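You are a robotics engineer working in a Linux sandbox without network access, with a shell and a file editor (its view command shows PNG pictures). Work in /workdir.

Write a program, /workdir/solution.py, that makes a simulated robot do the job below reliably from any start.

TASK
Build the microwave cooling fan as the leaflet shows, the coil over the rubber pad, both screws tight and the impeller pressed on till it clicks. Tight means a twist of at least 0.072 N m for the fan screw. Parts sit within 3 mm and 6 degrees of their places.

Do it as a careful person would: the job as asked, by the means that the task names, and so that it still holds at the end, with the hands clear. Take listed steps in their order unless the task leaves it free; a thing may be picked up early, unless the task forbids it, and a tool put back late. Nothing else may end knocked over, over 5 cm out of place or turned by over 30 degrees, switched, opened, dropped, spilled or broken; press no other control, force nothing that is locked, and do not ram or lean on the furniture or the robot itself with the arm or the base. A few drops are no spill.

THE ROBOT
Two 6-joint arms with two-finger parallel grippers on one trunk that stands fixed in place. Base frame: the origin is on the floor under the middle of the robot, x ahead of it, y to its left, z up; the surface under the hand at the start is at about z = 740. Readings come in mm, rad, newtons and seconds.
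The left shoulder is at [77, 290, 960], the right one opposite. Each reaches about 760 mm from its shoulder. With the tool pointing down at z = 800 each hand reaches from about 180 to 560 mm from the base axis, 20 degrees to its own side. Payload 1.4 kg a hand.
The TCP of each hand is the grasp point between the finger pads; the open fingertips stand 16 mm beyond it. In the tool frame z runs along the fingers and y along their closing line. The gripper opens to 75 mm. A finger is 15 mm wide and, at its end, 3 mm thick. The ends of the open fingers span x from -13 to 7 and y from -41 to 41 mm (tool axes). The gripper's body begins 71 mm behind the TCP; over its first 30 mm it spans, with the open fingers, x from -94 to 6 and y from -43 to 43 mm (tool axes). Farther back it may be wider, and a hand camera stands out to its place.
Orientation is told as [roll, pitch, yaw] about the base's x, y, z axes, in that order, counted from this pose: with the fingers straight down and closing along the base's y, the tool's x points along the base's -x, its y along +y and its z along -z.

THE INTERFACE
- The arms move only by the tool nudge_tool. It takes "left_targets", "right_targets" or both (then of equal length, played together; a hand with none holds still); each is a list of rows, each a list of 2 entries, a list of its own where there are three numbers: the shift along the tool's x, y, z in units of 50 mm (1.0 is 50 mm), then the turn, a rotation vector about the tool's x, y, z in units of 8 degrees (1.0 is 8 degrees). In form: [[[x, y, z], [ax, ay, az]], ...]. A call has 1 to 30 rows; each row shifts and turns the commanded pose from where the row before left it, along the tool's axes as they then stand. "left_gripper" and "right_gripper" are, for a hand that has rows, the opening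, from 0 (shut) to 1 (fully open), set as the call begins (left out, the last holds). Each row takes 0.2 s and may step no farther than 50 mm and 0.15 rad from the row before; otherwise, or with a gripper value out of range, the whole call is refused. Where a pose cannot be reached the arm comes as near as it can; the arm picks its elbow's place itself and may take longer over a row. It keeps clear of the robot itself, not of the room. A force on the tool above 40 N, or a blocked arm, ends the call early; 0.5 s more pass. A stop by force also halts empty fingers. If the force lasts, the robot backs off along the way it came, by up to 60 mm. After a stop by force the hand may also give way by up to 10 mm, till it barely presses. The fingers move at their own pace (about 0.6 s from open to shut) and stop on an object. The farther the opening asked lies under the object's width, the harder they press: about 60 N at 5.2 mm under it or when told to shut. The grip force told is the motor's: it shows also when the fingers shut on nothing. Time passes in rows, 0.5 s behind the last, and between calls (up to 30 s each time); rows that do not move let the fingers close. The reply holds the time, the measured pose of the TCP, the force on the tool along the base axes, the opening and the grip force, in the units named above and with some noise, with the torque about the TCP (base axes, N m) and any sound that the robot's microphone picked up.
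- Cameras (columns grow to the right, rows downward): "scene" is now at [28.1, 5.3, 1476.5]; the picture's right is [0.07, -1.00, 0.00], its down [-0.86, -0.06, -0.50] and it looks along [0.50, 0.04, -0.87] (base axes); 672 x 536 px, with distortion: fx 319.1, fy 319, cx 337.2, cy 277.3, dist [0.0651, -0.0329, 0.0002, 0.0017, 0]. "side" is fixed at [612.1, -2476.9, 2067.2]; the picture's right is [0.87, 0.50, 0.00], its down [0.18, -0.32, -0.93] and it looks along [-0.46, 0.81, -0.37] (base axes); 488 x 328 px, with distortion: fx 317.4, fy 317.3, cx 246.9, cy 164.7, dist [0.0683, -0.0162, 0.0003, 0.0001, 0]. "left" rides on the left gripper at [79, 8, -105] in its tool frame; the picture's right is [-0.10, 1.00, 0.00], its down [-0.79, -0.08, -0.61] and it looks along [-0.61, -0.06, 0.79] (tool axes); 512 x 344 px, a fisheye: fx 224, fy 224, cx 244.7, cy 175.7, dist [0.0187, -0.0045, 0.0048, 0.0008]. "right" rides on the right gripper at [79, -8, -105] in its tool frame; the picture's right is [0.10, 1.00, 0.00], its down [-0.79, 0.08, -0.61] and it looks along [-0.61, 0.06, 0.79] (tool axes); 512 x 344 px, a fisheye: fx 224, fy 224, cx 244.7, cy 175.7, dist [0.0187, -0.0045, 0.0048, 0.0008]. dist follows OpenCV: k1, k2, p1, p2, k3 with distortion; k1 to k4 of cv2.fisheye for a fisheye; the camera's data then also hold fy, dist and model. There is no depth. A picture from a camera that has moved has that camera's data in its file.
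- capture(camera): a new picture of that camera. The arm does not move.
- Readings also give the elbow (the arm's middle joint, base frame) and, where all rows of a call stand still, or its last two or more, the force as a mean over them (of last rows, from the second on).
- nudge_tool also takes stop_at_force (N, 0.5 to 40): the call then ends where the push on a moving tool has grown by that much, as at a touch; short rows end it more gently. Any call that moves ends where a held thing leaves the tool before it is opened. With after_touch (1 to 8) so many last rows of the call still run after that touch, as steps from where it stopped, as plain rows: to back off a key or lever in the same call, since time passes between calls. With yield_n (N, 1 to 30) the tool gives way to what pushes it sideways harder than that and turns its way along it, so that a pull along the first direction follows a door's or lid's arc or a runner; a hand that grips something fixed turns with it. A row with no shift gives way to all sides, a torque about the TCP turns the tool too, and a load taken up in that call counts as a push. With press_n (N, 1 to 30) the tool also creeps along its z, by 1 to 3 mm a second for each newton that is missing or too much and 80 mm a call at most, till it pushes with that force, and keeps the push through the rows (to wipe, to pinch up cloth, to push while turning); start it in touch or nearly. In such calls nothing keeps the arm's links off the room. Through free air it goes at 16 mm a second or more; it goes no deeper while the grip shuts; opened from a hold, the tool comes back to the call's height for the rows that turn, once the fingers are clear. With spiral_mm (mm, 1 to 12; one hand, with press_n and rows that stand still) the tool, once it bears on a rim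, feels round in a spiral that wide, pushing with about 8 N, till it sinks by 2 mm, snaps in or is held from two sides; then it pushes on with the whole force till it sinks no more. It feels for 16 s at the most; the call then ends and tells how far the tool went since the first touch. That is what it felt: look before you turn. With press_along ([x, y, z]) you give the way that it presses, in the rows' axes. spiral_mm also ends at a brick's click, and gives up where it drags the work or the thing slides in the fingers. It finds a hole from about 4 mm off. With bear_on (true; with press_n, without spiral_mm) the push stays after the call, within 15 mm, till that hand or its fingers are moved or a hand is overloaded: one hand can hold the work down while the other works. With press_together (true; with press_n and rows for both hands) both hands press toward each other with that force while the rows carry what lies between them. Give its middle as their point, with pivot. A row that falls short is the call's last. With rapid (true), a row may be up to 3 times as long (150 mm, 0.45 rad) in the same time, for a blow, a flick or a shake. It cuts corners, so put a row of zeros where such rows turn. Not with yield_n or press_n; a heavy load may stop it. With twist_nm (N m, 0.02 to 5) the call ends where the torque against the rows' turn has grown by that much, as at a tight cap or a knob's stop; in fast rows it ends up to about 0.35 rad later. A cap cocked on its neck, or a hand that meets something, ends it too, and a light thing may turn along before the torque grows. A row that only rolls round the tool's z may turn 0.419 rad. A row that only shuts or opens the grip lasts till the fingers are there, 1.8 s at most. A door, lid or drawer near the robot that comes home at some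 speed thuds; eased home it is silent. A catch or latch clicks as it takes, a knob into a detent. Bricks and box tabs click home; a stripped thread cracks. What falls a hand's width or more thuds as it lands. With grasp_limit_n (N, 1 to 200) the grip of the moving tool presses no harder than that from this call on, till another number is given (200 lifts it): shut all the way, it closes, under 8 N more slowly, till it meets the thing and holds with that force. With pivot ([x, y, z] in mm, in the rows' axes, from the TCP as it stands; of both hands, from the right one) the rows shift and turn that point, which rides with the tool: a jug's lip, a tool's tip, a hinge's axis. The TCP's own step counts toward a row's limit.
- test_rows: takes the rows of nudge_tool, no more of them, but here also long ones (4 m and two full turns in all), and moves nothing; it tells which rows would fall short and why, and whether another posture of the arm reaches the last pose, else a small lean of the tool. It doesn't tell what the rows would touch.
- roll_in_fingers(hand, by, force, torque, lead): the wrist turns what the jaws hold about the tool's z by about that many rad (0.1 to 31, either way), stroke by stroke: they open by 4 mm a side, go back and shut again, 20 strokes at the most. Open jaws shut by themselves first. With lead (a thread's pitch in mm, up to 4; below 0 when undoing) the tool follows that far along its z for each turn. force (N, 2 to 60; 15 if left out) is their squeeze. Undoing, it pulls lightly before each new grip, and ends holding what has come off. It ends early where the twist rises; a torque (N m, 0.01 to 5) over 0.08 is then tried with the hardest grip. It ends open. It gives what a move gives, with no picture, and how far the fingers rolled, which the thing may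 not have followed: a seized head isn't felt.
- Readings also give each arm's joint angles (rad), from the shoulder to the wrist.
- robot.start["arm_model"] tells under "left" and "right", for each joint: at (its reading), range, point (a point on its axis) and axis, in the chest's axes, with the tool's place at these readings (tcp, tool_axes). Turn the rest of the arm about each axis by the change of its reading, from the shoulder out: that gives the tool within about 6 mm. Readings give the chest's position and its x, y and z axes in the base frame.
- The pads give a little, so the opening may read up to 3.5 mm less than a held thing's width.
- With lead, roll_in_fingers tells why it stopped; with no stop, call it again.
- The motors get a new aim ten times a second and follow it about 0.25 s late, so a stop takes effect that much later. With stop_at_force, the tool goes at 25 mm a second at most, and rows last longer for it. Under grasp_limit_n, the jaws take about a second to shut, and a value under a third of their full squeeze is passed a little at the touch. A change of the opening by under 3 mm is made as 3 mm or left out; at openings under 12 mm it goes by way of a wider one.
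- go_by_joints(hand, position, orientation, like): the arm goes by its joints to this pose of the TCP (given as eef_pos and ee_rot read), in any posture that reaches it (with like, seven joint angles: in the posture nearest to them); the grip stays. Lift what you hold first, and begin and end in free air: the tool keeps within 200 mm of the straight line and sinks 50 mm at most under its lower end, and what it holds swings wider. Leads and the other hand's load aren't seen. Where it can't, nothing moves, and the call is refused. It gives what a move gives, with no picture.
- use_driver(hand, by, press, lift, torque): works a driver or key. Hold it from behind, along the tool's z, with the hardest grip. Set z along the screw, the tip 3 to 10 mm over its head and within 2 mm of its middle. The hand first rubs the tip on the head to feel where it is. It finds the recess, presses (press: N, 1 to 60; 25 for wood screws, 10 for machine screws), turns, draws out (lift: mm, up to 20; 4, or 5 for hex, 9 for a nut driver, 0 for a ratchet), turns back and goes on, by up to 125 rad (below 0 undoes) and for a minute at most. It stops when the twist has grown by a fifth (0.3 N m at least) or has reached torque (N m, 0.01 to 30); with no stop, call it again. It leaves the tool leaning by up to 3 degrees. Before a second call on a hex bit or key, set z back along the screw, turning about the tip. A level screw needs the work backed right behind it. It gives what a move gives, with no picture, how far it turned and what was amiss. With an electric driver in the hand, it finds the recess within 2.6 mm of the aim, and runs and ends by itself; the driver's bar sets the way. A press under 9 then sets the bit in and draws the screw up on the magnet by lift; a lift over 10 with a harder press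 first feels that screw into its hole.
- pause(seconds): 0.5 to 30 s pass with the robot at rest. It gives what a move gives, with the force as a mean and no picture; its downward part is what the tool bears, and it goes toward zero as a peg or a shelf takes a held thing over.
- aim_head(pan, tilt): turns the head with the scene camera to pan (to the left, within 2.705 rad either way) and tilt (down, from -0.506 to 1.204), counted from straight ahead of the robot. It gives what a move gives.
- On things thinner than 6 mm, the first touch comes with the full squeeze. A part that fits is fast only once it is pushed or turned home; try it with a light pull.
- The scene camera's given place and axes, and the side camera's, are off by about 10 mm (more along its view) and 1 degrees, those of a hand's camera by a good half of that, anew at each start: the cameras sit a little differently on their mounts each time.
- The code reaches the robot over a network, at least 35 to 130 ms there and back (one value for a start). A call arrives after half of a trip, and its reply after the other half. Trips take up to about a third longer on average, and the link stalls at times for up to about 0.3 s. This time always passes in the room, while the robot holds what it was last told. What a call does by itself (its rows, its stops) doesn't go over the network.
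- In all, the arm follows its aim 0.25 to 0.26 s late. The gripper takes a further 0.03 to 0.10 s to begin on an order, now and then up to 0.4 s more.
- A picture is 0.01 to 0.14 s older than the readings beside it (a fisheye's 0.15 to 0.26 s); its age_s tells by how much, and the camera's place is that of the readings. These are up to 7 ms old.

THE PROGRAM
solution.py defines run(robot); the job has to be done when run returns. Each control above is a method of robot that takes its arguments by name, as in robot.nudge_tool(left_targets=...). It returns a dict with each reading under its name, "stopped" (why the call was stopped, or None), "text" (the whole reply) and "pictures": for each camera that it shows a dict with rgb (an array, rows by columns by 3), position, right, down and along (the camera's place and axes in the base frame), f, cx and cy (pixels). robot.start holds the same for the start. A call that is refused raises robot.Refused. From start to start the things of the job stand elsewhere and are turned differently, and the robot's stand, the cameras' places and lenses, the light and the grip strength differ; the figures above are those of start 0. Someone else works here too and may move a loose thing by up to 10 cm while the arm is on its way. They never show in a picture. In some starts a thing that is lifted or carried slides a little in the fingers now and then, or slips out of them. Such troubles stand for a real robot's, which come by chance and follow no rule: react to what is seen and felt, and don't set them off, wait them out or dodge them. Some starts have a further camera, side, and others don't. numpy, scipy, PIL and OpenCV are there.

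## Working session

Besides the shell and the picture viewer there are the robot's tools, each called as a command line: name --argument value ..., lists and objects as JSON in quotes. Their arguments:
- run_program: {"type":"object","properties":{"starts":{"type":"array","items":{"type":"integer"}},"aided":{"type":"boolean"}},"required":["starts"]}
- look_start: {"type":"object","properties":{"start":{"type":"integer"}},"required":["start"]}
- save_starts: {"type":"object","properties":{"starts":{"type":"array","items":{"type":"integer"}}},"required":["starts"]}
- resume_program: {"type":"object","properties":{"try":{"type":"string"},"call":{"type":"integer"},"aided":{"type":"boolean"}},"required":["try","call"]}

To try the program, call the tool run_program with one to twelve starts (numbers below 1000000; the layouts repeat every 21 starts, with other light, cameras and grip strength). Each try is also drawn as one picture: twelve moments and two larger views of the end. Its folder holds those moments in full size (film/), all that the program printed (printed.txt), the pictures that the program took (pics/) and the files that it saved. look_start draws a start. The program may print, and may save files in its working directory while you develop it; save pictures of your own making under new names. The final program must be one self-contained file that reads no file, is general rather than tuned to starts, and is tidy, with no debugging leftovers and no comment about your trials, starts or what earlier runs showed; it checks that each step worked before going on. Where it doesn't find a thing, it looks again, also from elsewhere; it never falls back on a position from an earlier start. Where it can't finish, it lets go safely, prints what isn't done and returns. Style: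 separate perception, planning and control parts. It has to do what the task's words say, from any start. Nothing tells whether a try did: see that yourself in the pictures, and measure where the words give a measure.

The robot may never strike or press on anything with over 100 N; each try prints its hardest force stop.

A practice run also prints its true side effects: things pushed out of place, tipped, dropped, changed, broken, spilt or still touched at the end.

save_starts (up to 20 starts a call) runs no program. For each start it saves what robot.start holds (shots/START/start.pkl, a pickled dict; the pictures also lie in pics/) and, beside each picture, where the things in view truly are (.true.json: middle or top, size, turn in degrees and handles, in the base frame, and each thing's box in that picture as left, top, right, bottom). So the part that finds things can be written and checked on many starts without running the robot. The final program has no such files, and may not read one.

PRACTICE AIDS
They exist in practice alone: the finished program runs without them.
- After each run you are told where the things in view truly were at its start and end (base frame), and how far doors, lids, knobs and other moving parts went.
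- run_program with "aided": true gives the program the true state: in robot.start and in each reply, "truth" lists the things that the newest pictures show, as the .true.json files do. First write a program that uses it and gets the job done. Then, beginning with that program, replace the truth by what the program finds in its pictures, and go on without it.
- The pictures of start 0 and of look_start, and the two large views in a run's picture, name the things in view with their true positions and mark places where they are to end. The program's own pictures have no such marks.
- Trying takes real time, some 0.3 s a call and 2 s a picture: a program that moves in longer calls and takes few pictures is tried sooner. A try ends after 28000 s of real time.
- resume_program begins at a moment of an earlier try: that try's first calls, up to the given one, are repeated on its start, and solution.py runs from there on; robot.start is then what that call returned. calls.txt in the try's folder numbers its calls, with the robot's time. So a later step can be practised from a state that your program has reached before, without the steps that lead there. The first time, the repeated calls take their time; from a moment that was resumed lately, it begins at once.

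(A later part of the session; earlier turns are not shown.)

```bash
cd /workdir; for s in 242 245 250 255 257; do echo == $s; grep -nE 'SWING|SLIP|idle|TROUBLE|^ +\[[0-9]+\] +t[0-9]+ back|tighten' runs/026_start$s/say.txt | awk '{print}' | sed -E 's/ +/ /g' | cut -c1-140 > /tmp/o_$s; wc -l /tmp/o_$s; done; grep -v '^$' /tmp/o_257 | head -150
```

```text
== 242
177 /tmp/o_242
== 245
186 /tmp/o_245
== 250
170 /tmp/o_250
== 255
159 /tmp/o_255
== 257
139 /tmp/o_257
286:[286] TROUBLE the spacer is not where it was
352:[346] TROUBLE the blue bridge does not go home
423:[419] TROUBLE the base is not where it was
468:[463] TROUBLE the screw is not where it was
561:[530] SWING left [-0.6 0.7] [0. 0. 2.88 1.83 1.06]
565: idle [0.07, 0.06, 0.04]
566: [541] t959 back [-1.3 0.5 4.6] end [-0.7 1.5] held 7.6 low 4.2 twist 0.023 left 33.2 (z75 y-177 t0) (z75 y-166 t0)
567: [543] t964 back [ 0. -1. 1.9] end [-0.5 -0. ] held 7.6 low 1.3 twist 0.018 left 31.9 (z75 y106 t0) (z75 y-166 t0)
568: [545] t970 back [ 0.8 -0.2 1.7] end [-0.3 -0.7] held 7.6 low 1.4 twist 0.024 left 30.5 (z75 y30 t0) (z75 y-166 t0)
569: [547] t976 back [ 0.3 -0. 1.5] end [-0.3 -0.1] held 7.6 low 1.2 twist 0.050 left 29.2 (z75 y-45 t0) (z75 y-166 t0)
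573: [553] t987 back [ 4.3 -0.7 1.5] end [ 0.2 -3.4] held 7.6 low 1.4 twist 0.030 left 27.9 (z74 y-121 t0) (z75 y-166 t0)
574: [555] t993 back [ 0.5 -0.2 1.7] end [0.1 0.6] held 7.6 low 1.5 twist 0.006 left 26.6 (z74 y163 t0) (z75 y-166 t0)
577: [559] t1002 back [ 0.4 -0.4 1.6] end [-0.3 0.1] held 7.8 low 1.2 twist -0.005 left 25.3 (z74 y89 t0) (z75 y-166 t0)
578: [561] t1008 back [-0. -0. 1.8] end [-0.2 0.6] held 7.6 low 1.6 twist -0.004 left 24.0 (z74 y13 t0) (z75 y-166 t0)
579: [563] t1013 back [-0.4 -0.3 1.7] end [0. 0.7] held 7.6 low 1.6 twist 0.006 left 22.7 (z74 y-64 t0) (z75 y-166 t0)
580: [565] t1019 back [-1.2 0.7 1.8] end [-0.3 2.2] held 7.6 low 1.6 twist -0.015 left 21.4 (z74 y-139 t0) (z75 y-166 t0)
582: [568] t1026 back [-0.2 0.9 1.7] end [0. 0.9] held 7.6 low 1.5 twist -0.013 left 20.1 (z73 y147 t0) (z75 y-166 t0)
583: [570] t1032 back [0.9 1.5 1.4] end [0.1 0.5] held 7.6 low 1.4 twist -0.002 left 18.8 (z73 y71 t0) (z75 y-166 t0)
584: [572] t1037 back [-0.6 0.4 1.7] end [0. 1.5] held 7.6 low 1.6 twist 0.028 left 17.5 (z73 y-5 t0) (z75 y-166 t0)
585: [574] t1043 back [-1.1 1.3 1.6] end [-0.2 2. ] held 7.6 low 1.4 twist 0.006 left 16.2 (z73 y-81 t0) (z75 y-166 t0)
586: [576] t1048 back [-0.7 0.9 1.4] end [-0.1 1.4] held 7.6 low 1.2 twist 0.026 left 14.9 (z73 y-157 t0) (z75 y-166 t0)
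588: [579] t1056 back [-1. 1.6 1.5] end [0.1 1.5] held 7.6 low 1.3 twist 0.004 left 13.6 (z73 y128 t0) (z75 y-166 t0)
589: [581] t1061 back [0.2 0.7 1.5] end [0.2 0.8] held 7.6 low 1.4 twist -0.046 left 12.3 (z72 y52 t0) (z75 y-166 t0)
590: [583] t1067 back [-0.4 1. 1.6] end [-0.2 1.2] held 7.6 low 1.4 twist 0.026 left 11.0 (z72 y-24 t0) (z75 y-166 t0)
593: [587] t1076 back [-1.4 1.7 1.5] end [-0.2 2.5] held 7.6 low 1.4 twist 0.005 left 9.7 (z72 y-99 t0) (z75 y-166 t0)
594: [589] t1081 back [-0.8 1.3 1.5] end [-0.1 1.9] held 7.6 low 1.3 twist 0.045 left 8.4 (z72 y-175 t0) (z75 y-166 t0)
595: [591] t1087 back [1.3 0.4 1.2] end [ 0.2 -0.5] held 7.6 low 1.7 twist -0.015 left 7.1 (z72 y109 t0) (z75 y-166 t0)
598: [595] t1096 back [-1.9 1.7 1.3] end [0.1 3.2] held 7.5 low 1.6 twist -0.005 left 5.8 (z72 y33 t0) (z75 y-166 t0)
600: tighten [599] [ 1.3 -1.1 1.9] roll 0.07 twist 0.016 held 7.6 low 1.7 left 5.7 (z72 y28 t0) (z75 y-166 t0)
601: tighten [600] roll 0.31 twist -0.034 held 7.6 low 1.7 left 5.5 (z72 y14 t0) (z75 y-166 t0)
602: tighten [601] roll 0.56 twist -0.014 held 7.6 low 1.7 left 5.2 (z72 y-1 t0) (z75 y-166 t0)
603: tighten [602] roll 0.81 twist -0.024 held 7.6 low 1.8 left 5.0 (z72 y-15 t0) (z75 y-166 t0)
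604: tighten [603] roll 1.06 twist 0.016 held 7.6 low 1.7 left 4.7 (z71 y-30 t0) (z75 y-166 t0)
605: tighten [604] roll 1.30 twist 0.026 held 7.6 low 1.6 left 4.4 (z71 y-44 t0) (z75 y-166 t0)
606: tighten [607] [-1. 1.3 1.9] roll 0.07 twist -0.014 held 7.3 low 2.0 left 4.4 (z71 y-49 t0) (z75 y-166 t0)
607: tighten [608] roll 0.30 twist 0.016 held 7.3 low 1.8 left 4.1 (z71 y-62 t0) (z75 y-166 t0)
608: tighten [609] roll 0.56 twist 0.016 held 7.3 low 1.8 left 3.9 (z71 y-77 t0) (z75 y-166 t0)
609: tighten [610] roll 0.81 twist -0.064 held 7.3 low 1.8 left 3.6 (z71 y-92 t0) (z75 y-166 t0)
610: tighten [611] roll 1.06 twist -0.004 held 7.3 low 2.0 left 3.4 (z71 y-106 t0) (z75 y-166 t0)
611: tighten [612] roll 1.31 twist 0.006 held 7.3 low 1.9 left 3.1 (z71 y-121 t0) (z75 y-166 t0)
613: tighten [616] [-0.8 -1.3 1.8] roll 0.07 twist 0.006 held 7.6 low 1.9 left 3.0 (z71 y-125 t0) (z75 y-166 t0)
614: tighten [617] roll 0.31 twist 0.036 held 7.5 low 1.6 left 2.8 (z71 y-140 t0) (z75 y-166 t0)
615: tighten [618] roll 0.56 twist 0.016 held 7.5 low 1.8 left 2.5 (z71 y-155 t0) (z75 y-166 t0)
616: tighten [619] roll 0.81 twist 0.006 held 7.3 low 1.9 left 2.3 (z71 y-169 t0) (z75 y-166 t0)
617: tighten [620] roll 1.06 twist -0.024 held 7.3 low 1.9 left 2.0 (z71 y176 t0) (z75 y-166 t0)
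618: tighten [621] roll 1.31 twist -0.014 held 7.3 low 1.7 left 1.8 (z71 y161 t0) (z75 y-166 t0)
620: tighten [625] [-0.2 0.5 1.9] roll 0.07 twist 0.016 held 7.6 low 1.9 left 1.7 (z71 y156 t0) (z75 y-166 t0)
621: tighten [626] roll 0.31 twist -0.004 held 7.6 low 1.8 left 1.5 (z71 y143 t0) (z75 y-166 t0)
622: tighten [627] roll 0.55 twist 0.036 held 7.6 low 1.9 left 1.2 (z71 y128 t0) (z75 y-166 t0)
623: tighten [628] roll 0.81 twist 0.006 held 7.6 low 1.7 left 0.9 (z71 y113 t0) (z75 y-166 t0)
624: tighten [629] roll 1.06 twist -0.024 held 7.6 low 1.7 left 0.7 (z71 y99 t0) (z75 y-166 t0)
625: tighten [630] roll 1.31 twist -0.024 held 7.6 low 1.8 left 0.4 (z71 y84 t0) (z75 y-166 t0)
626: tighten [633] [-1.5 0.3 1.9] roll 0.07 twist -0.034 held 7.3 low 1.9 left 0.4 (z71 y80 t0) (z75 y-166 t0)
627: tighten [634] roll 0.31 twist 0.016 held 7.3 low 1.7 left 0.1 (z71 y66 t0) (z75 y-166 t0)
628: tighten [635] roll 0.56 twist 0.016 held 7.3 low 1.9 left -0.1 (z71 y51 t0) (z75 y-166 t0)
629: tighten [636] roll 0.81 twist -0.024 held 7.3 low 1.7 left -0.4 (z71 y36 t0) (z75 y-166 t0)
630: tighten [637] roll 1.06 twist 0.016 held 7.3 low 1.8 left -0.7 (z71 y21 t0) (z75 y-166 t0)
631: tighten [638] roll 1.31 twist 0.016 held 7.3 low 1.6 left -0.9 (z71 y7 t0) (z75 y-166 t0)
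633: tighten [642] [-0.5 1.1 2.2] roll 0.07 twist -0.014 held 7.3 low 2.1 left -1.0 (z71 y3 t0) (z75 y-166 t0)
634: tighten [643] roll 0.31 twist 0.056 held 7.3 low 1.9 left -1.2 (z71 y-11 t0) (z75 y-166 t0)
635: tighten [644] roll 0.44 twist -0.014 held 7.3 low 1.8 left -1.4 (z71 y-18 t0) (z75 y-166 t0)
636: tighten [645] roll 0.68 twist -0.004 held 7.3 low 1.8 left -1.6 (z71 y-33 t0) (z75 y-166 t0)
637: tighten [646] roll 0.93 twist 0.026 held 7.3 low 1.7 left -1.9 (z71 y-47 t0) (z75 y-166 t0)
638: tighten [647] roll 1.17 twist 0.046 held 7.2 low 1.9 left -2.1 (z71 y-61 t0) (z75 y-166 t0)
639: tighten [648] roll 1.30 twist -0.014 held 7.2 low 1.7 left -2.2 (z71 y-69 t0) (z75 y-166 t0)
642: tighten [653] [-1.9 2.3 1.4] roll 0.06 twist 0.016 held 7.2 low 1.9 left -2.3 (z71 y-73 t0) (z75 y-166 t0)
643: tighten [654] roll 0.32 twist 0.036 held 7.2 low 1.8 left -2.6 (z71 y-87 t0) (z75 y-166 t0)
644: tighten [655] roll 0.55 twist 0.056 held 7.2 low 1.7 left -2.8 (z71 y-102 t0) (z75 y-166 t0)
645: tighten [656] roll 0.67 twist 0.076 held 7.2 low 1.8 left -2.9 (z71 y-109 t0) (z75 y-166 t0)
646: tighten [657] roll 0.79 twist 0.096 held 7.2 low 1.8 left -3.0 (z71 y-115 t0) (z75 y-166 t0)
647: tighten [658] roll 0.83 twist 0.116 held 7.3 low 1.6 left -3.1 (z71 y-118 t0) (z75 y-166 t0)
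648: tighten [659] roll 0.87 twist 0.146 held 7.3 low 1.7 left -3.1 (z71 y-120 t0) (z75 y-166 t0)
651: tighten [664] [-1.6 1.9 1.6] roll 0.05 twist 0.116 held 7.3 low 1.8 left -3.2 (z71 y-121 t0) (z75 y-166 t0)
652: tighten [665] roll 0.10 twist 0.096 held 7.3 low 1.8 left -3.2 (z71 y-122 t0) (z75 y-166 t0)
655:[668] SWING right [-0.8 0.7] [0. 0. 2.67 2.09 1.37]
659: idle [0.03, 0.04, 0.06]
660: [679] t1214 back [-1.3 -1.2 4.8] end [-1.5 0.4] held 7.5 low 4.9 twist 0.047 left 33.0 (z71 y-122 t0) (z75 y109 t0)
661: [681] t1220 back [1. 0.5 4.2] end [0.7 0. ] held 7.6 low 4.4 twist 0.017 left 31.6 (z71 y-122 t0) (z75 y20 t0)
662: [683] t1226 back [0.4 0.1 1.9] end [-0. 0.3] held 7.6 low 2.3 twist 0.042 left 30.0 (z71 y-122 t0) (z75 y-68 t0)
663: [685] t1232 back [-1. -0.7 0.7] end [-1.3 0.4] held 7.6 low 1.1 twist 0.042 left 28.5 (z71 y-122 t0) (z75 y-156 t0)
665: [689] t1240 back [ 0.7 -0.3 0.9] end [-0.7 0.5] held 7.6 low 0.6 twist 0.053 left 27.0 (z71 y-121 t0) (z74 y117 t0)
666: [691] t1246 back [-0.6 -0.9 1.3] end [-1.5 0.1] held 7.6 low 0.9 twist -0.028 left 25.5 (z71 y-121 t0) (z74 y31 t0)
667: [693] t1252 back [-0.8 -1.6 1.2] end [-2.5 0.3] held 7.6 low 0.9 twist 0.028 left 24.0 (z71 y-121 t0) (z74 y-55 t0)
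669: [696] t1260 back [0.8 1.2 0.9] end [0.2 0.4] held 7.6 low 0.5 twist 0.043 left 22.5 (z71 y-121 t0) (z74 y-142 t0)
671: [699] t1267 back [ 1.2 -1.1 1. ] end [-2.3 0.1] held 7.6 low 0.9 twist 0.033 left 20.9 (z71 y-121 t0) (z74 y127 t0)
673: [702] t1275 back [ 0.8 -0.2 0.9] end [-1. 0.] held 7.6 low 0.7 twist 0.029 left 19.3 (z71 y-121 t0) (z73 y35 t0)
674: [704] t1281 back [-0.8 -1.1 1.2] end [-2.3 0.1] held 7.6 low 0.9 twist 0.035 left 17.8 (z71 y-121 t0) (z73 y-53 t0)
677: [708] t1291 back [-0.3 -0.8 1. ] end [-1.4 0.3] held 7.6 low 0.7 twist 0.011 left 16.3 (z71 y-121 t0) (z73 y-140 t0)
680: [712] t1300 back [ 1.5 -0.8 1.3] end [-1.5 0.2] held 7.6 low 1.0 twist -0.000 left 14.7 (z71 y-121 t0) (z73 y128 t0)
683: [716] t1310 back [-0.6 -1.3 0.9] end [-1.9 0.2] held 7.6 low 0.7 twist -0.000 left 13.1 (z71 y-121 t0) (z73 y37 t0)
686: [720] t1320 back [-0.6 -0.1 1. ] end [-1.1 -0.1] held 7.6 low 1.2 twist -0.000 left 11.5 (z71 y-121 t0) (z72 y-55 t0)
688: [723] t1328 back [-0.7 -1.1 1.3] end [-1.7 -0.2] held 7.6 low 1.4 twist 0.030 left 10.0 (z71 y-121 t0) (z72 y-141 t0)
691: [727] t1338 back [ 2. -1.4 1.5] end [-2.2 0.4] held 7.6 low 1.3 twist -0.012 left 8.4 (z71 y-121 t0) (z72 y127 t0)
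693: [730] t1346 back [ 0.2 -0.6 0.9] end [-2.1 0.5] held 7.6 low 0.7 twist 0.029 left 6.9 (z71 y-121 t0) (z72 y36 t0)
695: [733] t1353 back [-0.2 -0.7 0.9] end [-2.2 0.2] held 7.6 low 0.8 twist 0.007 left 5.3 (z71 y-121 t0) (z72 y-56 t0)
697: tighten [737] [-0.3 -2.1 1.4] roll 0.06 twist 0.016 held 7.3 low 1.5 left 5.2 (z71 y-121 t0) (z72 y-60 t0)
698: tighten [738] roll 0.31 twist 0.016 held 7.3 low 1.6 left 4.9 (z71 y-121 t0) (z72 y-75 t0)
699: tighten [739] roll 0.56 twist 0.016 held 7.3 low 1.8 left 4.7 (z71 y-121 t0) (z72 y-89 t0)
700: tighten [740] roll 0.82 twist 0.006 held 7.3 low 1.8 left 4.4 (z71 y-121 t0) (z71 y-104 t0)
701: tighten [741] roll 1.06 twist -0.014 held 7.3 low 1.8 left 4.2 (z71 y-121 t0) (z71 y-119 t0)
702: tighten [742] roll 1.31 twist 0.006 held 7.3 low 1.4 left 3.9 (z71 y-121 t0) (z71 y-134 t0)
704: tighten [746] [ 0.6 -0.4 1.2] roll 0.07 twist -0.024 held 7.3 low 1.2 left 3.9 (z71 y-121 t0) (z71 y-138 t0)
705: tighten [747] roll 0.31 twist 0.006 held 7.3 low 1.4 left 3.6 (z71 y-121 t0) (z71 y-151 t0)
706: tighten [748] roll 0.56 twist -0.004 held 7.2 low 1.7 left 3.4 (z71 y-121 t0) (z71 y-166 t0)
707: tighten [749] roll 0.81 twist -0.014 held 7.2 low 1.6 left 3.1 (z71 y-121 t0) (z71 y180 t0)
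708: tighten [750] roll 1.06 twist 0.016 held 7.2 low 1.7 left 2.8 (z71 y-121 t0) (z71 y166 t0)
709: tighten [751] roll 1.31 twist 0.076 held 7.2 low 1.4 left 2.6 (z71 y-121 t0) (z71 y151 t0)
710: tighten [752] roll 1.44 twist 0.016 held 7.3 low 1.6 left 2.5 (z71 y-121 t0) (z71 y145 t0)
713: tighten [757] [ 1.5 -0.9 1.3] roll 0.07 twist -0.004 held 7.3 low 1.2 left 2.4 (z71 y-121 t0) (z71 y141 t0)
714: tighten [758] roll 0.31 twist 0.036 held 7.3 low 1.2 left 2.1 (z71 y-121 t0) (z71 y127 t0)
715: tighten [759] roll 0.56 twist 0.036 held 7.3 low 1.6 left 1.9 (z71 y-121 t0) (z71 y113 t0)
716: tighten [760] roll 0.81 twist 0.036 held 7.3 low 1.5 left 1.6 (z71 y-121 t0) (z71 y98 t0)
717: tighten [761] roll 1.06 twist -0.004 held 7.3 low 1.6 left 1.4 (z71 y-121 t0) (z71 y84 t0)
718: tighten [762] roll 1.31 twist 0.016 held 7.3 low 1.5 left 1.1 (z71 y-121 t0) (z71 y69 t0)
719: tighten [763] roll 1.56 twist -0.044 held 7.3 low 1.4 left 0.9 (z71 y-121 t0) (z71 y55 t0)
721: tighten [767] [-0.5 -0.6 1.4] roll 0.07 twist 0.016 held 7.3 low 1.8 left 0.8 (z71 y-121 t0) (z71 y51 t0)
722: tighten [768] roll 0.32 twist -0.004 held 7.3 low 1.9 left 0.6 (z71 y-121 t0) (z71 y37 t0)
723: tighten [769] roll 0.56 twist 0.006 held 7.3 low 2.0 left 0.3 (z71 y-121 t0) (z71 y22 t0)
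724: tighten [770] roll 0.81 twist -0.024 held 7.3 low 1.8 left 0.0 (z71 y-121 t0) (z71 y7 t0)
725: tighten [771] roll 1.06 twist -0.014 held 7.3 low 1.7 left -0.2 (z71 y-121 t0) (z71 y-8 t0)
726: tighten [772] roll 1.31 twist -0.014 held 7.3 low 1.6 left -0.5 (z71 y-121 t0) (z71 y-22 t0)
728: tighten [776] [ 0.3 -0.2 1.3] roll 0.06 twist 0.016 held 7.2 low 1.5 left -0.5 (z71 y-121 t0) (z71 y-34 t0)
729: tighten [777] roll 0.31 twist 0.006 held 7.2 low 1.4 left -0.8 (z71 y-121 t0) (z71 y-48 t0)
730: tighten [778] roll 0.56 twist 0.026 held 7.3 low 1.6 left -1.0 (z71 y-121 t0) (z71 y-64 t0)
731: tighten [779] roll 0.81 twist 0.006 held 7.3 low 1.7 left -1.3 (z71 y-121 t0) (z71 y-79 t0)
732: tighten [780] roll 1.06 twist 0.056 held 7.3 low 1.6 left -1.6 (z71 y-121 t0) (z71 y-94 t0)
733: tighten [781] roll 1.19 twist -0.014 held 7.3 low 1.6 left -1.7 (z71 y-121 t0) (z71 y-101 t0)
734: tighten [782] roll 1.43 twist 0.016 held 7.2 low 1.2 left -1.9 (z71 y-121 t0) (z71 y-118 t0)
737: tighten [788] [-0.5 -1. 1.6] roll 0.07 twist 0.056 held 7.2 low 0.9 left -2.0 (z71 y-121 t0) (z71 y-124 t0)
738: tighten [789] roll 0.19 twist 0.036 held 7.2 low 0.9 left -2.1 (z71 y-121 t0) (z71 y-131 t0)
739: tighten [790] roll 0.43 twist 0.016 held 7.3 low 1.2 left -2.4 (z71 y-121 t0) (z71 y-145 t0)
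740: tighten [791] roll 0.68 twist 0.046 held 7.3 low 1.0 left -2.6 (z71 y-121 t0) (z71 y-160 t0)
741: tighten [792] roll 0.80 twist 0.056 held 7.3 low 1.0 left -2.7 (z71 y-121 t0) (z71 y-167 t0)
742: tighten [793] roll 0.92 twist 0.046 held 7.3 low 1.1 left -2.9 (z71 y-121 t0) (z71 y-174 t0)
743: tighten [794] roll 1.04 twist 0.086 held 7.3 low 1.2 left -3.0 (z71 y-121 t0) (z71 y179 t0)
744: tighten [795] roll 1.08 twist 0.126 held 7.3 low 1.2 left -3.0 (z71 y-121 t0) (z71 y176 t0)
745: tighten [796] roll 1.12 twist 0.126 held 7.3 low 1.2 left -3.1 (z71 y-121 t0) (z71 y174 t0)
747: tighten [800] [-0.1 -0.1 0.9] roll 0.06 twist 0.156 held 7.6 low 1.1 left -3.1 (z71 y-121 t0) (z71 y172 t0)
748: tighten [801] roll 0.10 twist 0.146 held 7.6 low 1.1 left -3.2 (z71 y-121 t0) (z71 y170 t0)
```

```bash
cd /workdir; f(){ grep -E 'SWING|SLIP|idle|TROUBLE|^ +\[[0-9]+\] +t[0-9]+ back|tighten.*\] \[|down|stopped' runs/026_start$1/say.txt | sed -E 's/ +/ /g; s/twist/tw/; s/held/h/; s/ t0\)/)/g' | awk '/SWING/{p=1} p' | cut -c1-125; }; f 251 | grep -v down | head -130
```

```text
[479] SWING left [1. 1.8] [0. 0.08 2.41 2.79 0.68]
 idle [0.13, 0.09, 0.06]
 [490] t831 back [-0.6 0.5 1. ] end [0.4 0.5] h 7.7 low 1.1 tw -0.063 left 33.8 (z75 y-116) (z75 y72)
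 [493] t837 back [1.2 0.5 1.7] end [0.5 0.7] h 7.7 low 1.3 tw -0.008 left 33.0 (z75 y-116) (z75 y25)
 [497] t846 back [2. 2.6 1.5] end [1.8 1.6] h 7.7 low 1.5 tw 0.004 left 32.2 (z75 y-116) (z75 y-22)
 [501] t854 back [2.7 3.9 1.3] end [2.6 2.7] h 7.7 low 0.9 tw -0.017 left 31.4 (z75 y-116) (z75 y-66)
 [505] t862 back [2.3 5.1 0.5] end [4.2 3.9] h 7.8 low 0.6 tw -0.034 left 30.7 (z75 y-116) (z75 y-105)
 [509] t870 back [2.6 5.8 0.4] end [5.5 4.1] h 7.7 low 0.6 tw -0.010 left 30.1 (z75 y-116) (z75 y-141)
 [513] t878 back [2.7 6.1 0.3] end [4.9 4.2] h 7.8 low 0.6 tw 0.031 left 29.5 (z75 y-116) (z75 y-180)
 [519] t889 back [2.6 5.9 0.6] end [5.1 5.2] h 7.5 low 0.7 tw -0.022 left 28.8 (z75 y-116) (z75 y143)
 [523] t897 back [2.5 5.8 0.3] end [5.1 4.5] h 7.7 low 0.8 tw -0.020 left 28.2 (z75 y-116) (z75 y106)
 [527] t906 back [2.7 5.9 0.3] end [5.8 5. ] h 7.7 low 0.8 tw -0.048 left 27.6 (z75 y-116) (z74 y68)
 [531] t914 back [2.1 5.9 0.5] end [5.3 4.7] h 7.7 low 1.0 tw -0.025 left 26.9 (z75 y-116) (z74 y33)
 [535] t922 back [1.9 5.3 0.3] end [5.2 4.9] h 7.8 low 1.2 tw -0.043 left 26.3 (z75 y-116) (z74 y1)
 [539] t931 back [1.5 3.8 0.5] end [4.4 3.8] h 7.7 low 1.5 tw -0.010 left 25.7 (z75 y-116) (z74 y-37)
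 [543] t939 back [1.3 5. 0.3] end [4.4 4.4] h 7.7 low 1.4 tw -0.009 left 25.0 (z75 y-116) (z74 y-73)
 [549] t950 back [2.2 3.2 1. ] end [3. 2.4] h 7.7 low 1.5 tw 0.001 left 24.3 (z75 y-116) (z74 y-114)
 [553] t959 back [2.8 4.7 1. ] end [4.2 3.5] h 7.7 low 1.4 tw -0.019 left 23.6 (z75 y-116) (z74 y-155)
 [557] t967 back [1.5 4.9 0.7] end [4.4 3.7] h 7.7 low 1.7 tw -0.008 left 22.9 (z75 y-116) (z74 y168)
 [561] t976 back [0.7 4.1 0.6] end [4.7 3.9] h 7.8 low 1.7 tw -0.008 left 22.3 (z75 y-116) (z74 y130)
 [565] t985 back [1.4 3.6 1.1] end [3.4 3.1] h 7.7 low 1.9 tw -0.017 left 21.6 (z75 y-116) (z74 y90)
 [567] t989 back [ 1.5 -0.2 1.4] end [-1. -0.2] h 7.8 low 2.0 tw -0.016 left 20.9 (z75 y-116) (z74 y45)
 [570] t995 back [1.2 0.1 1.6] end [-0.6 0.6] h 7.7 low 2.1 tw -0.016 left 20.0 (z75 y-116) (z74 y-3)
 [573] t1002 back [-0. -0.5 1.3] end [ 0.7 -0. ] h 7.8 low 2.2 tw -0.025 left 19.2 (z75 y-116) (z73 y-51)
 [577] t1010 back [1.3 1.5 1.2] end [1.2 1. ] h 7.7 low 2.3 tw -0.024 left 18.5 (z75 y-116) (z73 y-94)
 [581] t1017 back [ 1.7 -0.4 1.7] end [-1. -0.8] h 7.8 low 1.8 tw 0.007 left 17.7 (z75 y-116) (z73 y-139)
 [584] t1024 back [ 0.8 -0.9 1.2] end [-0. -0.1] h 7.7 low 2.4 tw 0.017 left 16.9 (z75 y-116) (z73 y173)
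 [587] t1030 back [ 0.7 -0.6 1.4] end [-0.7 -0.6] h 7.7 low 2.3 tw 0.006 left 16.1 (z75 y-116) (z73 y125)
 [589] t1035 back [ 1.7 -0.2 1.6] end [-0.8 0. ] h 7.7 low 2.2 tw -0.014 left 15.3 (z75 y-116) (z73 y80)
 [592] t1041 back [ 0.5 -0.6 1.4] end [ 0.2 -0.2] h 7.7 low 2.3 tw -0.004 left 14.5 (z75 y-116) (z73 y32)
 [595] t1048 back [1.5 0.4 1.2] end [0.9 0.8] h 7.7 low 2.2 tw -0.004 left 13.7 (z75 y-116) (z73 y-14)
 [598] t1054 back [ 1.6 -0.6 1.6] end [-0.6 -0.8] h 7.7 low 2.4 tw -0.023 left 12.9 (z75 y-116) (z73 y-63)
 SLIP [602]
 [611] t1076 back [-0.3 -3. 1.2] end [-1.2 0.1] h 7.5 low 2.3 tw -0.003 left 12.1 (z75 y-116) (z72 y149)
 [615] t1084 back [ 0.2 -3. 0.9] end [-1.4 -0.5] h 7.5 low 2.5 tw 0.047 left 11.2 (z75 y-116) (z72 y97)
 [619] t1093 back [-1.3 -4.2 1. ] end [-0.7 -0.2] h 7.3 low 3.1 tw -0.023 left 10.3 (z75 y-116) (z72 y63)
 [621] t1097 back [ 0.9 -0.3 1. ] end [0.7 0.6] h 7.3 low 2.5 tw -0.042 left 9.5 (z75 y-116) (z72 y16)
 [624] t1104 back [ 1.2 -1.5 1.2] end [0.2 0.1] h 7.5 low 3.1 tw -0.011 left 8.7 (z75 y-116) (z72 y-25)
 [628] t1112 back [-2. -4.3 0.7] end [-2.8 -1. ] h 6.5 low 3.0 tw 0.029 left 7.8 (z75 y-116) (z72 y-76)
 SLIP [632]
 [641] t1134 back [-2.7 -3.3 1.6] end [-1.7 -1.1] h 7.5 low 2.6 tw 0.019 left 7.0 (z75 y-116) (z72 y3)
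 SLIP [645]
 >> [654] nudge_tool stopped in row 4 (left hand): the h thing left the tool; the commanded pose is now the measured one
 SLIP [654]
 >> [662] nudge_tool stopped in row 7 (left hand): the h thing left the tool; the commanded pose is now the measured one
 SLIP [662]
[662] TROUBLE the left hand has lost its hold
[665] SWING right [-1.8 -0.9] [ 0. -0.08 2.27 3.02 0.66]
 idle [0.07, 0.08, 0.08]
 [683] t1205 back [-0. 0.4 3.1] end [-0.2 -1.1] h 7.7 low -0.5 tw 0.003 left 6.1 (z75 y-116) (z72 y-115)
 [686] t1212 back [-0.9 0.9 -0.2] end [0.1 0.8] h 7.7 low -0.3 tw 0.002 left 5.2 (z75 y-116) (z72 y-169)
 tighten [691] [-0.8 1.3 -0.1] roll 0.07 tw -0.048 h 7.7 low -0.3 left 5.1 (z75 y-116) (z72 y-173)
 tighten [698] [-0.3 0.2 -0.1] roll 0.07 tw -0.038 h 7.7 low 0.3 left 4.3 (z75 y-116) (z71 y141)
 tighten [706] [-0.8 -1.5 0.8] roll 0.06 tw -0.058 h 7.7 low -0.4 left 3.5 (z75 y-116) (z71 y95)
 tighten [713] [-2.1 0.8 -0.2] roll 0.07 tw -0.058 h 7.7 low -0.2 left 2.7 (z75 y-116) (z71 y48)
 tighten [721] [0.9 0.3 0.6] roll 0.06 tw -0.028 h 7.7 low -0.2 left 2.0 (z75 y-116) (z71 y2)
 tighten [727] [1.5 0.8 0.1] roll 0.06 tw -0.048 h 7.5 low 0.2 left 1.2 (z75 y-116) (z71 y-44)
 tighten [735] [ 0.5 -0.5 1.6] roll 0.06 tw 0.002 h 7.7 low -0.2 left 0.3 (z75 y-116) (z71 y-91)
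 tighten [741] [ 0.6 -0.7 -0.2] roll 0.06 tw -0.038 h 7.5 low -0.3 left -0.4 (z75 y-116) (z71 y-137)
 SLIP [752]
 SLIP [760]
 SLIP [768]
[768] TROUBLE the fingers have missed the screw's head
[771] SWING left [1. 1.8] [0. 0.08 2.41 2.78 0.66]
 idle [0.09, 0.1, 0.04]
 SLIP [789]
 SLIP [801]
 tighten [809] [ 0.3 -1.7 5.1] roll 0.07 tw 0.013 h 7.7 low 1.3 left -1.2 (z75 y-116) (z71 y173)
 tighten [816] [1. 1.7 0.9] roll 0.07 tw 0.063 h 7.3 low 1.2 left -2.0 (z75 y-116) (z71 y127)
 tighten [829] [-2.1 -3.2 2.9] roll 0.06 tw 0.053 h 7.1 low 1.2 left -2.8 (z75 y-116) (z71 y82)
[836] SWING left [-0.4 0.3] [0.12 0. 2.24 2.49 0.55]
 idle [0.13, 0.08, 0.07]
 [850] t1430 back [ 0.1 -0.1 2.8] end [ 0.1 -0.4] h 7.7 low 2.1 tw -0.003 left 33.9 (z75 y-156) (z71 y64)
 [852] t1434 back [-1.3 0.6 3.5] end [-0.7 0.7] h 7.5 low 3.5 tw -0.033 left 33.2 (z75 y163) (z71 y64)
 [856] t1442 back [-1.6 1.4 0.7] end [-1.2 1.6] h 7.7 low -0.2 tw 0.014 left 32.5 (z75 y120) (z70 y64)
 [858] t1446 back [-0.1 0.9 -0.1] end [ 0.3 -1.3] h 7.7 low -0.2 tw -0.008 left 31.8 (z75 y79) (z70 y63)
 [860] t1450 back [ 0.1 -0.6 -0. ] end [ 0.6 -1.3] h 7.8 low -0.4 tw 0.013 left 31.1 (z75 y38) (z70 y63)
 [864] t1459 back [ 1.2 -0.5 3.9] end [-0. -0.9] h 7.7 low 0.4 tw 0.001 left 30.3 (z75 y-7) (z71 y63)
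 [867] t1465 back [ 1.6 -1.2 0.2] end [ 1.4 -2.3] h 7.8 low -0.2 tw -0.009 left 29.6 (z75 y-48) (z70 y64)
 [873] t1476 back [-0. 0.6 0.9] end [ 0.6 -0.8] h 7.7 low 0.5 tw 0.012 left 28.8 (z75 y-95) (z71 y64)
 [876] t1482 back [ 1.7 -1.2 0.5] end [ 1.4 -1.1] h 7.8 low 0.5 tw -0.019 left 28.1 (z75 y-134) (z71 y64)
 [882] t1492 back [ 1.9 -1.4 8.9] end [ 0.6 -0.6] h 7.7 low 0.3 tw 0.003 left 27.4 (z74 y-175) (z70 y64)
 [886] t1499 back [-1. 1.2 2.5] end [-0.5 -0.2] h 7.7 low 0.1 tw -0.018 left 26.7 (z74 y146) (z71 y63)
 [889] t1506 back [-1.1 -0.6 0.3] end [ 0.5 -1.1] h 7.7 low 0.9 tw 0.014 left 25.9 (z74 y102) (z71 y63)
 SLIP [893]
 [900] t1522 back [ 0.6 -0.3 10.4] end [-1.5 1.9] h 7.7 low 1.5 tw 0.033 left 25.2 (z74 y69) (z70 y63)
 [905] t1530 back [0.2 0.6 3.6] end [-0.9 0.5] h 7.7 low 1.1 tw 0.011 left 24.5 (z74 y28) (z70 y63)
 [911] t1541 back [-0.8 1.1 4.5] end [ 0.9 -1.5] h 7.5 low 5.1 tw 0.030 left 23.8 (z74 y-16) (z71 y63)
 [915] t1549 back [-0.2 0.7 2.8] end [0.1 0.2] h 7.7 low 2.7 tw -0.002 left 23.1 (z74 y-59) (z71 y63)
 [917] t1553 back [-0.4 0.5 1.7] end [-0.8 1. ] h 7.7 low 1.1 tw -0.002 left 22.4 (z74 y-98) (z70 y63)
 [923] t1564 back [ 2.5 -1.1 7.4] end [ 1.8 -2.7] h 7.7 low 3.7 tw -0.002 left 21.7 (z74 y-142) (z71 y63)
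 [927] t1571 back [ 0.9 -0.3 2.3] end [ 1. -1.1] h 7.7 low 2.6 tw 0.049 left 21.0 (z74 y177) (z71 y63)
 [931] t1579 back [ 1.8 -1. 1.3] end [ 1. -1.7] h 7.7 low 1.3 tw -0.021 left 20.3 (z74 y138) (z70 y64)
 [934] t1586 back [ 0.9 -0.6 1.5] end [ 0.1 -0.6] h 7.7 low 1.3 tw 0.010 left 19.6 (z73 y99) (z70 y64)
 [938] t1594 back [ 3. -0.9 1.3] end [ 1.5 -2.4] h 7.7 low 0.7 tw 0.039 left 18.9 (z73 y57) (z70 y64)
 [942] t1602 back [ 2.8 -2.3 3.1] end [ 1.5 -2.8] h 7.5 low 2.7 tw -0.002 left 18.2 (z73 y18) (z71 y64)
 [946] t1610 back [0.6 0.5 1.3] end [ 0.3 -0.4] h 7.7 low 1.2 tw -0.032 left 17.6 (z73 y-18) (z70 y64)
 [948] t1614 back [0.9 0.6 1.1] end [-0. -0.7] h 7.7 low 0.9 tw -0.041 left 16.9 (z73 y-60) (z70 y64)
 >> [952] nudge_tool stopped in row 7 (left hand): the h thing left the tool; the commanded pose is now the measured one
 SLIP [952]
 [961] t1634 back [-0.9 1.3 5.8] end [-0.1 1.6] h 7.8 low 0.9 tw 0.060 left 16.2 (z73 y-47) (z70 y64)
 SLIP [967]
 [975] t1655 back [ 1.1 -0.5 10. ] end [-0.9 -0.4] h 7.7 low 1.3 tw 0.040 left 15.5 (z73 y-90) (z70 y65)
 [981] t1666 back [ 4. -2.6 10.4] end [ 0.3 -2.3] h 7.7 low 1.0 tw 0.040 left 14.8 (z73 y-129) (z70 y65)
 [985] t1674 back [-1.5 1.5 1.3] end [-0.2 -0.9] h 7.7 low 1.5 tw 0.010 left 14.1 (z73 y-170) (z71 y65)
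 [989] t1682 back [-2.7 -0.1 1.8] end [-2.5 0.9] h 7.7 low 1.2 tw 0.030 left 13.5 (z73 y157) (z71 y65)
 [993] t1689 back [ 0.3 -0.5 6.8] end [-0.7 0.1] h 7.7 low 2.2 tw 0.019 left 12.8 (z73 y117) (z71 y65)
 [996] t1695 back [-1.3 1.3 1.2] end [-1.2 0.7] h 7.7 low 1.2 tw -0.002 left 12.1 (z73 y76) (z70 y65)
 [998] t1700 back [-0.2 0.9 0.5] end [ 0.3 -0.3] h 7.7 low 1.5 tw -0.032 left 11.5 (z73 y34) (z70 y65)
 [1002] t1708 back [-4.5 2.2 0.8] end [-3. 3.4] h 7.7 low 1.1 tw 0.019 left 10.8 (z72 y-7) (z70 y65)
 [1006] t1716 back [ 2.4 -1.5 1.3] end [ 1.1 -1.9] h 7.8 low 0.9 tw -0.011 left 10.1 (z72 y-48) (z70 y65)
 [1014] t1728 back [ 1.8 -0.8 8.1] end [0.2 0. ] h 7.7 low 1.4 tw -0.001 left 9.3 (z72 y-90) (z70 y65)
 [1018] t1736 back [-1.8 2.2 1. ] end [-1. 1.2] h 7.5 low 1.4 tw -0.011 left 8.6 (z72 y-132) (z71 y65)
 SLIP [1024]
 SLIP [1035]
 [1045] t1776 back [-1.2 -0.3 4.5] end [-1. -0.8] h 7.5 low 3.1 tw 0.009 left 7.9 (z72 y-174) (z71 y65)
 [1052] t1787 back [0.5 0.2 9. ] end [-1.9 2. ] h 7.1 low 1.8 tw 0.009 left 7.1 (z72 y149) (z71 y66)
 [1055] t1793 back [ 1.6 -0.7 1.4] end [ 1.3 -2.4] h 7.7 low 1.5 tw 0.029 left 6.4 (z72 y109) (z70 y66)
 [1059] t1802 back [0.2 0.9 1.5] end [-0.6 -0.3] h 7.7 low 1.4 tw 0.008 left 5.8 (z72 y69) (z70 y66)
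 [1062] t1808 back [-1.2 -0.3 1.1] end [-1.6 -0.2] h 7.7 low 1.3 tw 0.028 left 5.2 (z72 y34) (z70 y66)
 tighten [1066] [-0.5 0.5 1.3] roll 0.07 tw -0.033 h 7.7 low 1.3 left 5.1 (z72 y29) (z71 y66)
 tighten [1072] [-0.1 0.5 1.5] roll 0.07 tw -0.023 h 7.7 low 1.3 left 4.5 (z72 y-4) (z71 y66)
 tighten [1081] [ 1.7 -2.8 4.7] roll 0.07 tw 0.007 h 7.7 low 1.5 left 4.0 (z72 y-37) (z71 y66)
 tighten [1087] [-0.4 2.1 1. ] roll 0.07 tw -0.023 h 7.5 low 1.4 left 3.4 (z71 y-70) (z71 y66)
 tighten [1094] [ 1.6 -0.5 4.2] roll 0.07 tw 0.017 h 7.7 low 1.5 left 2.8 (z71 y-104) (z71 y67)
 tighten [1101] [-0.7 0.5 5.2] roll 0.07 tw -0.023 h 7.5 low 1.4 left 2.2 (z71 y-136) (z71 y67)
 tighten [1108] [-4.7 3.8 0.9] roll 0.07 tw 0.027 h 7.3 low 1.8 left 1.7 (z71 y-166) (z71 y66)
 tighten [1114] [ 1.5 -1.1 1.6] roll 0.07 tw -0.003 h 7.7 low 1.3 left 1.1 (z71 y163) (z71 y66)
 tighten [1120] [-0. -1.2 1.1] roll 0.07 tw -0.013 h 7.7 low 1.4 left 0.5 (z71 y130) (z71 y66)
 tighten [1125] [ 1. -1.1 1.6] roll 0.07 tw 0.007 h 7.7 low 1.8 left -0.0 (z71 y98) (z71 y66)
```

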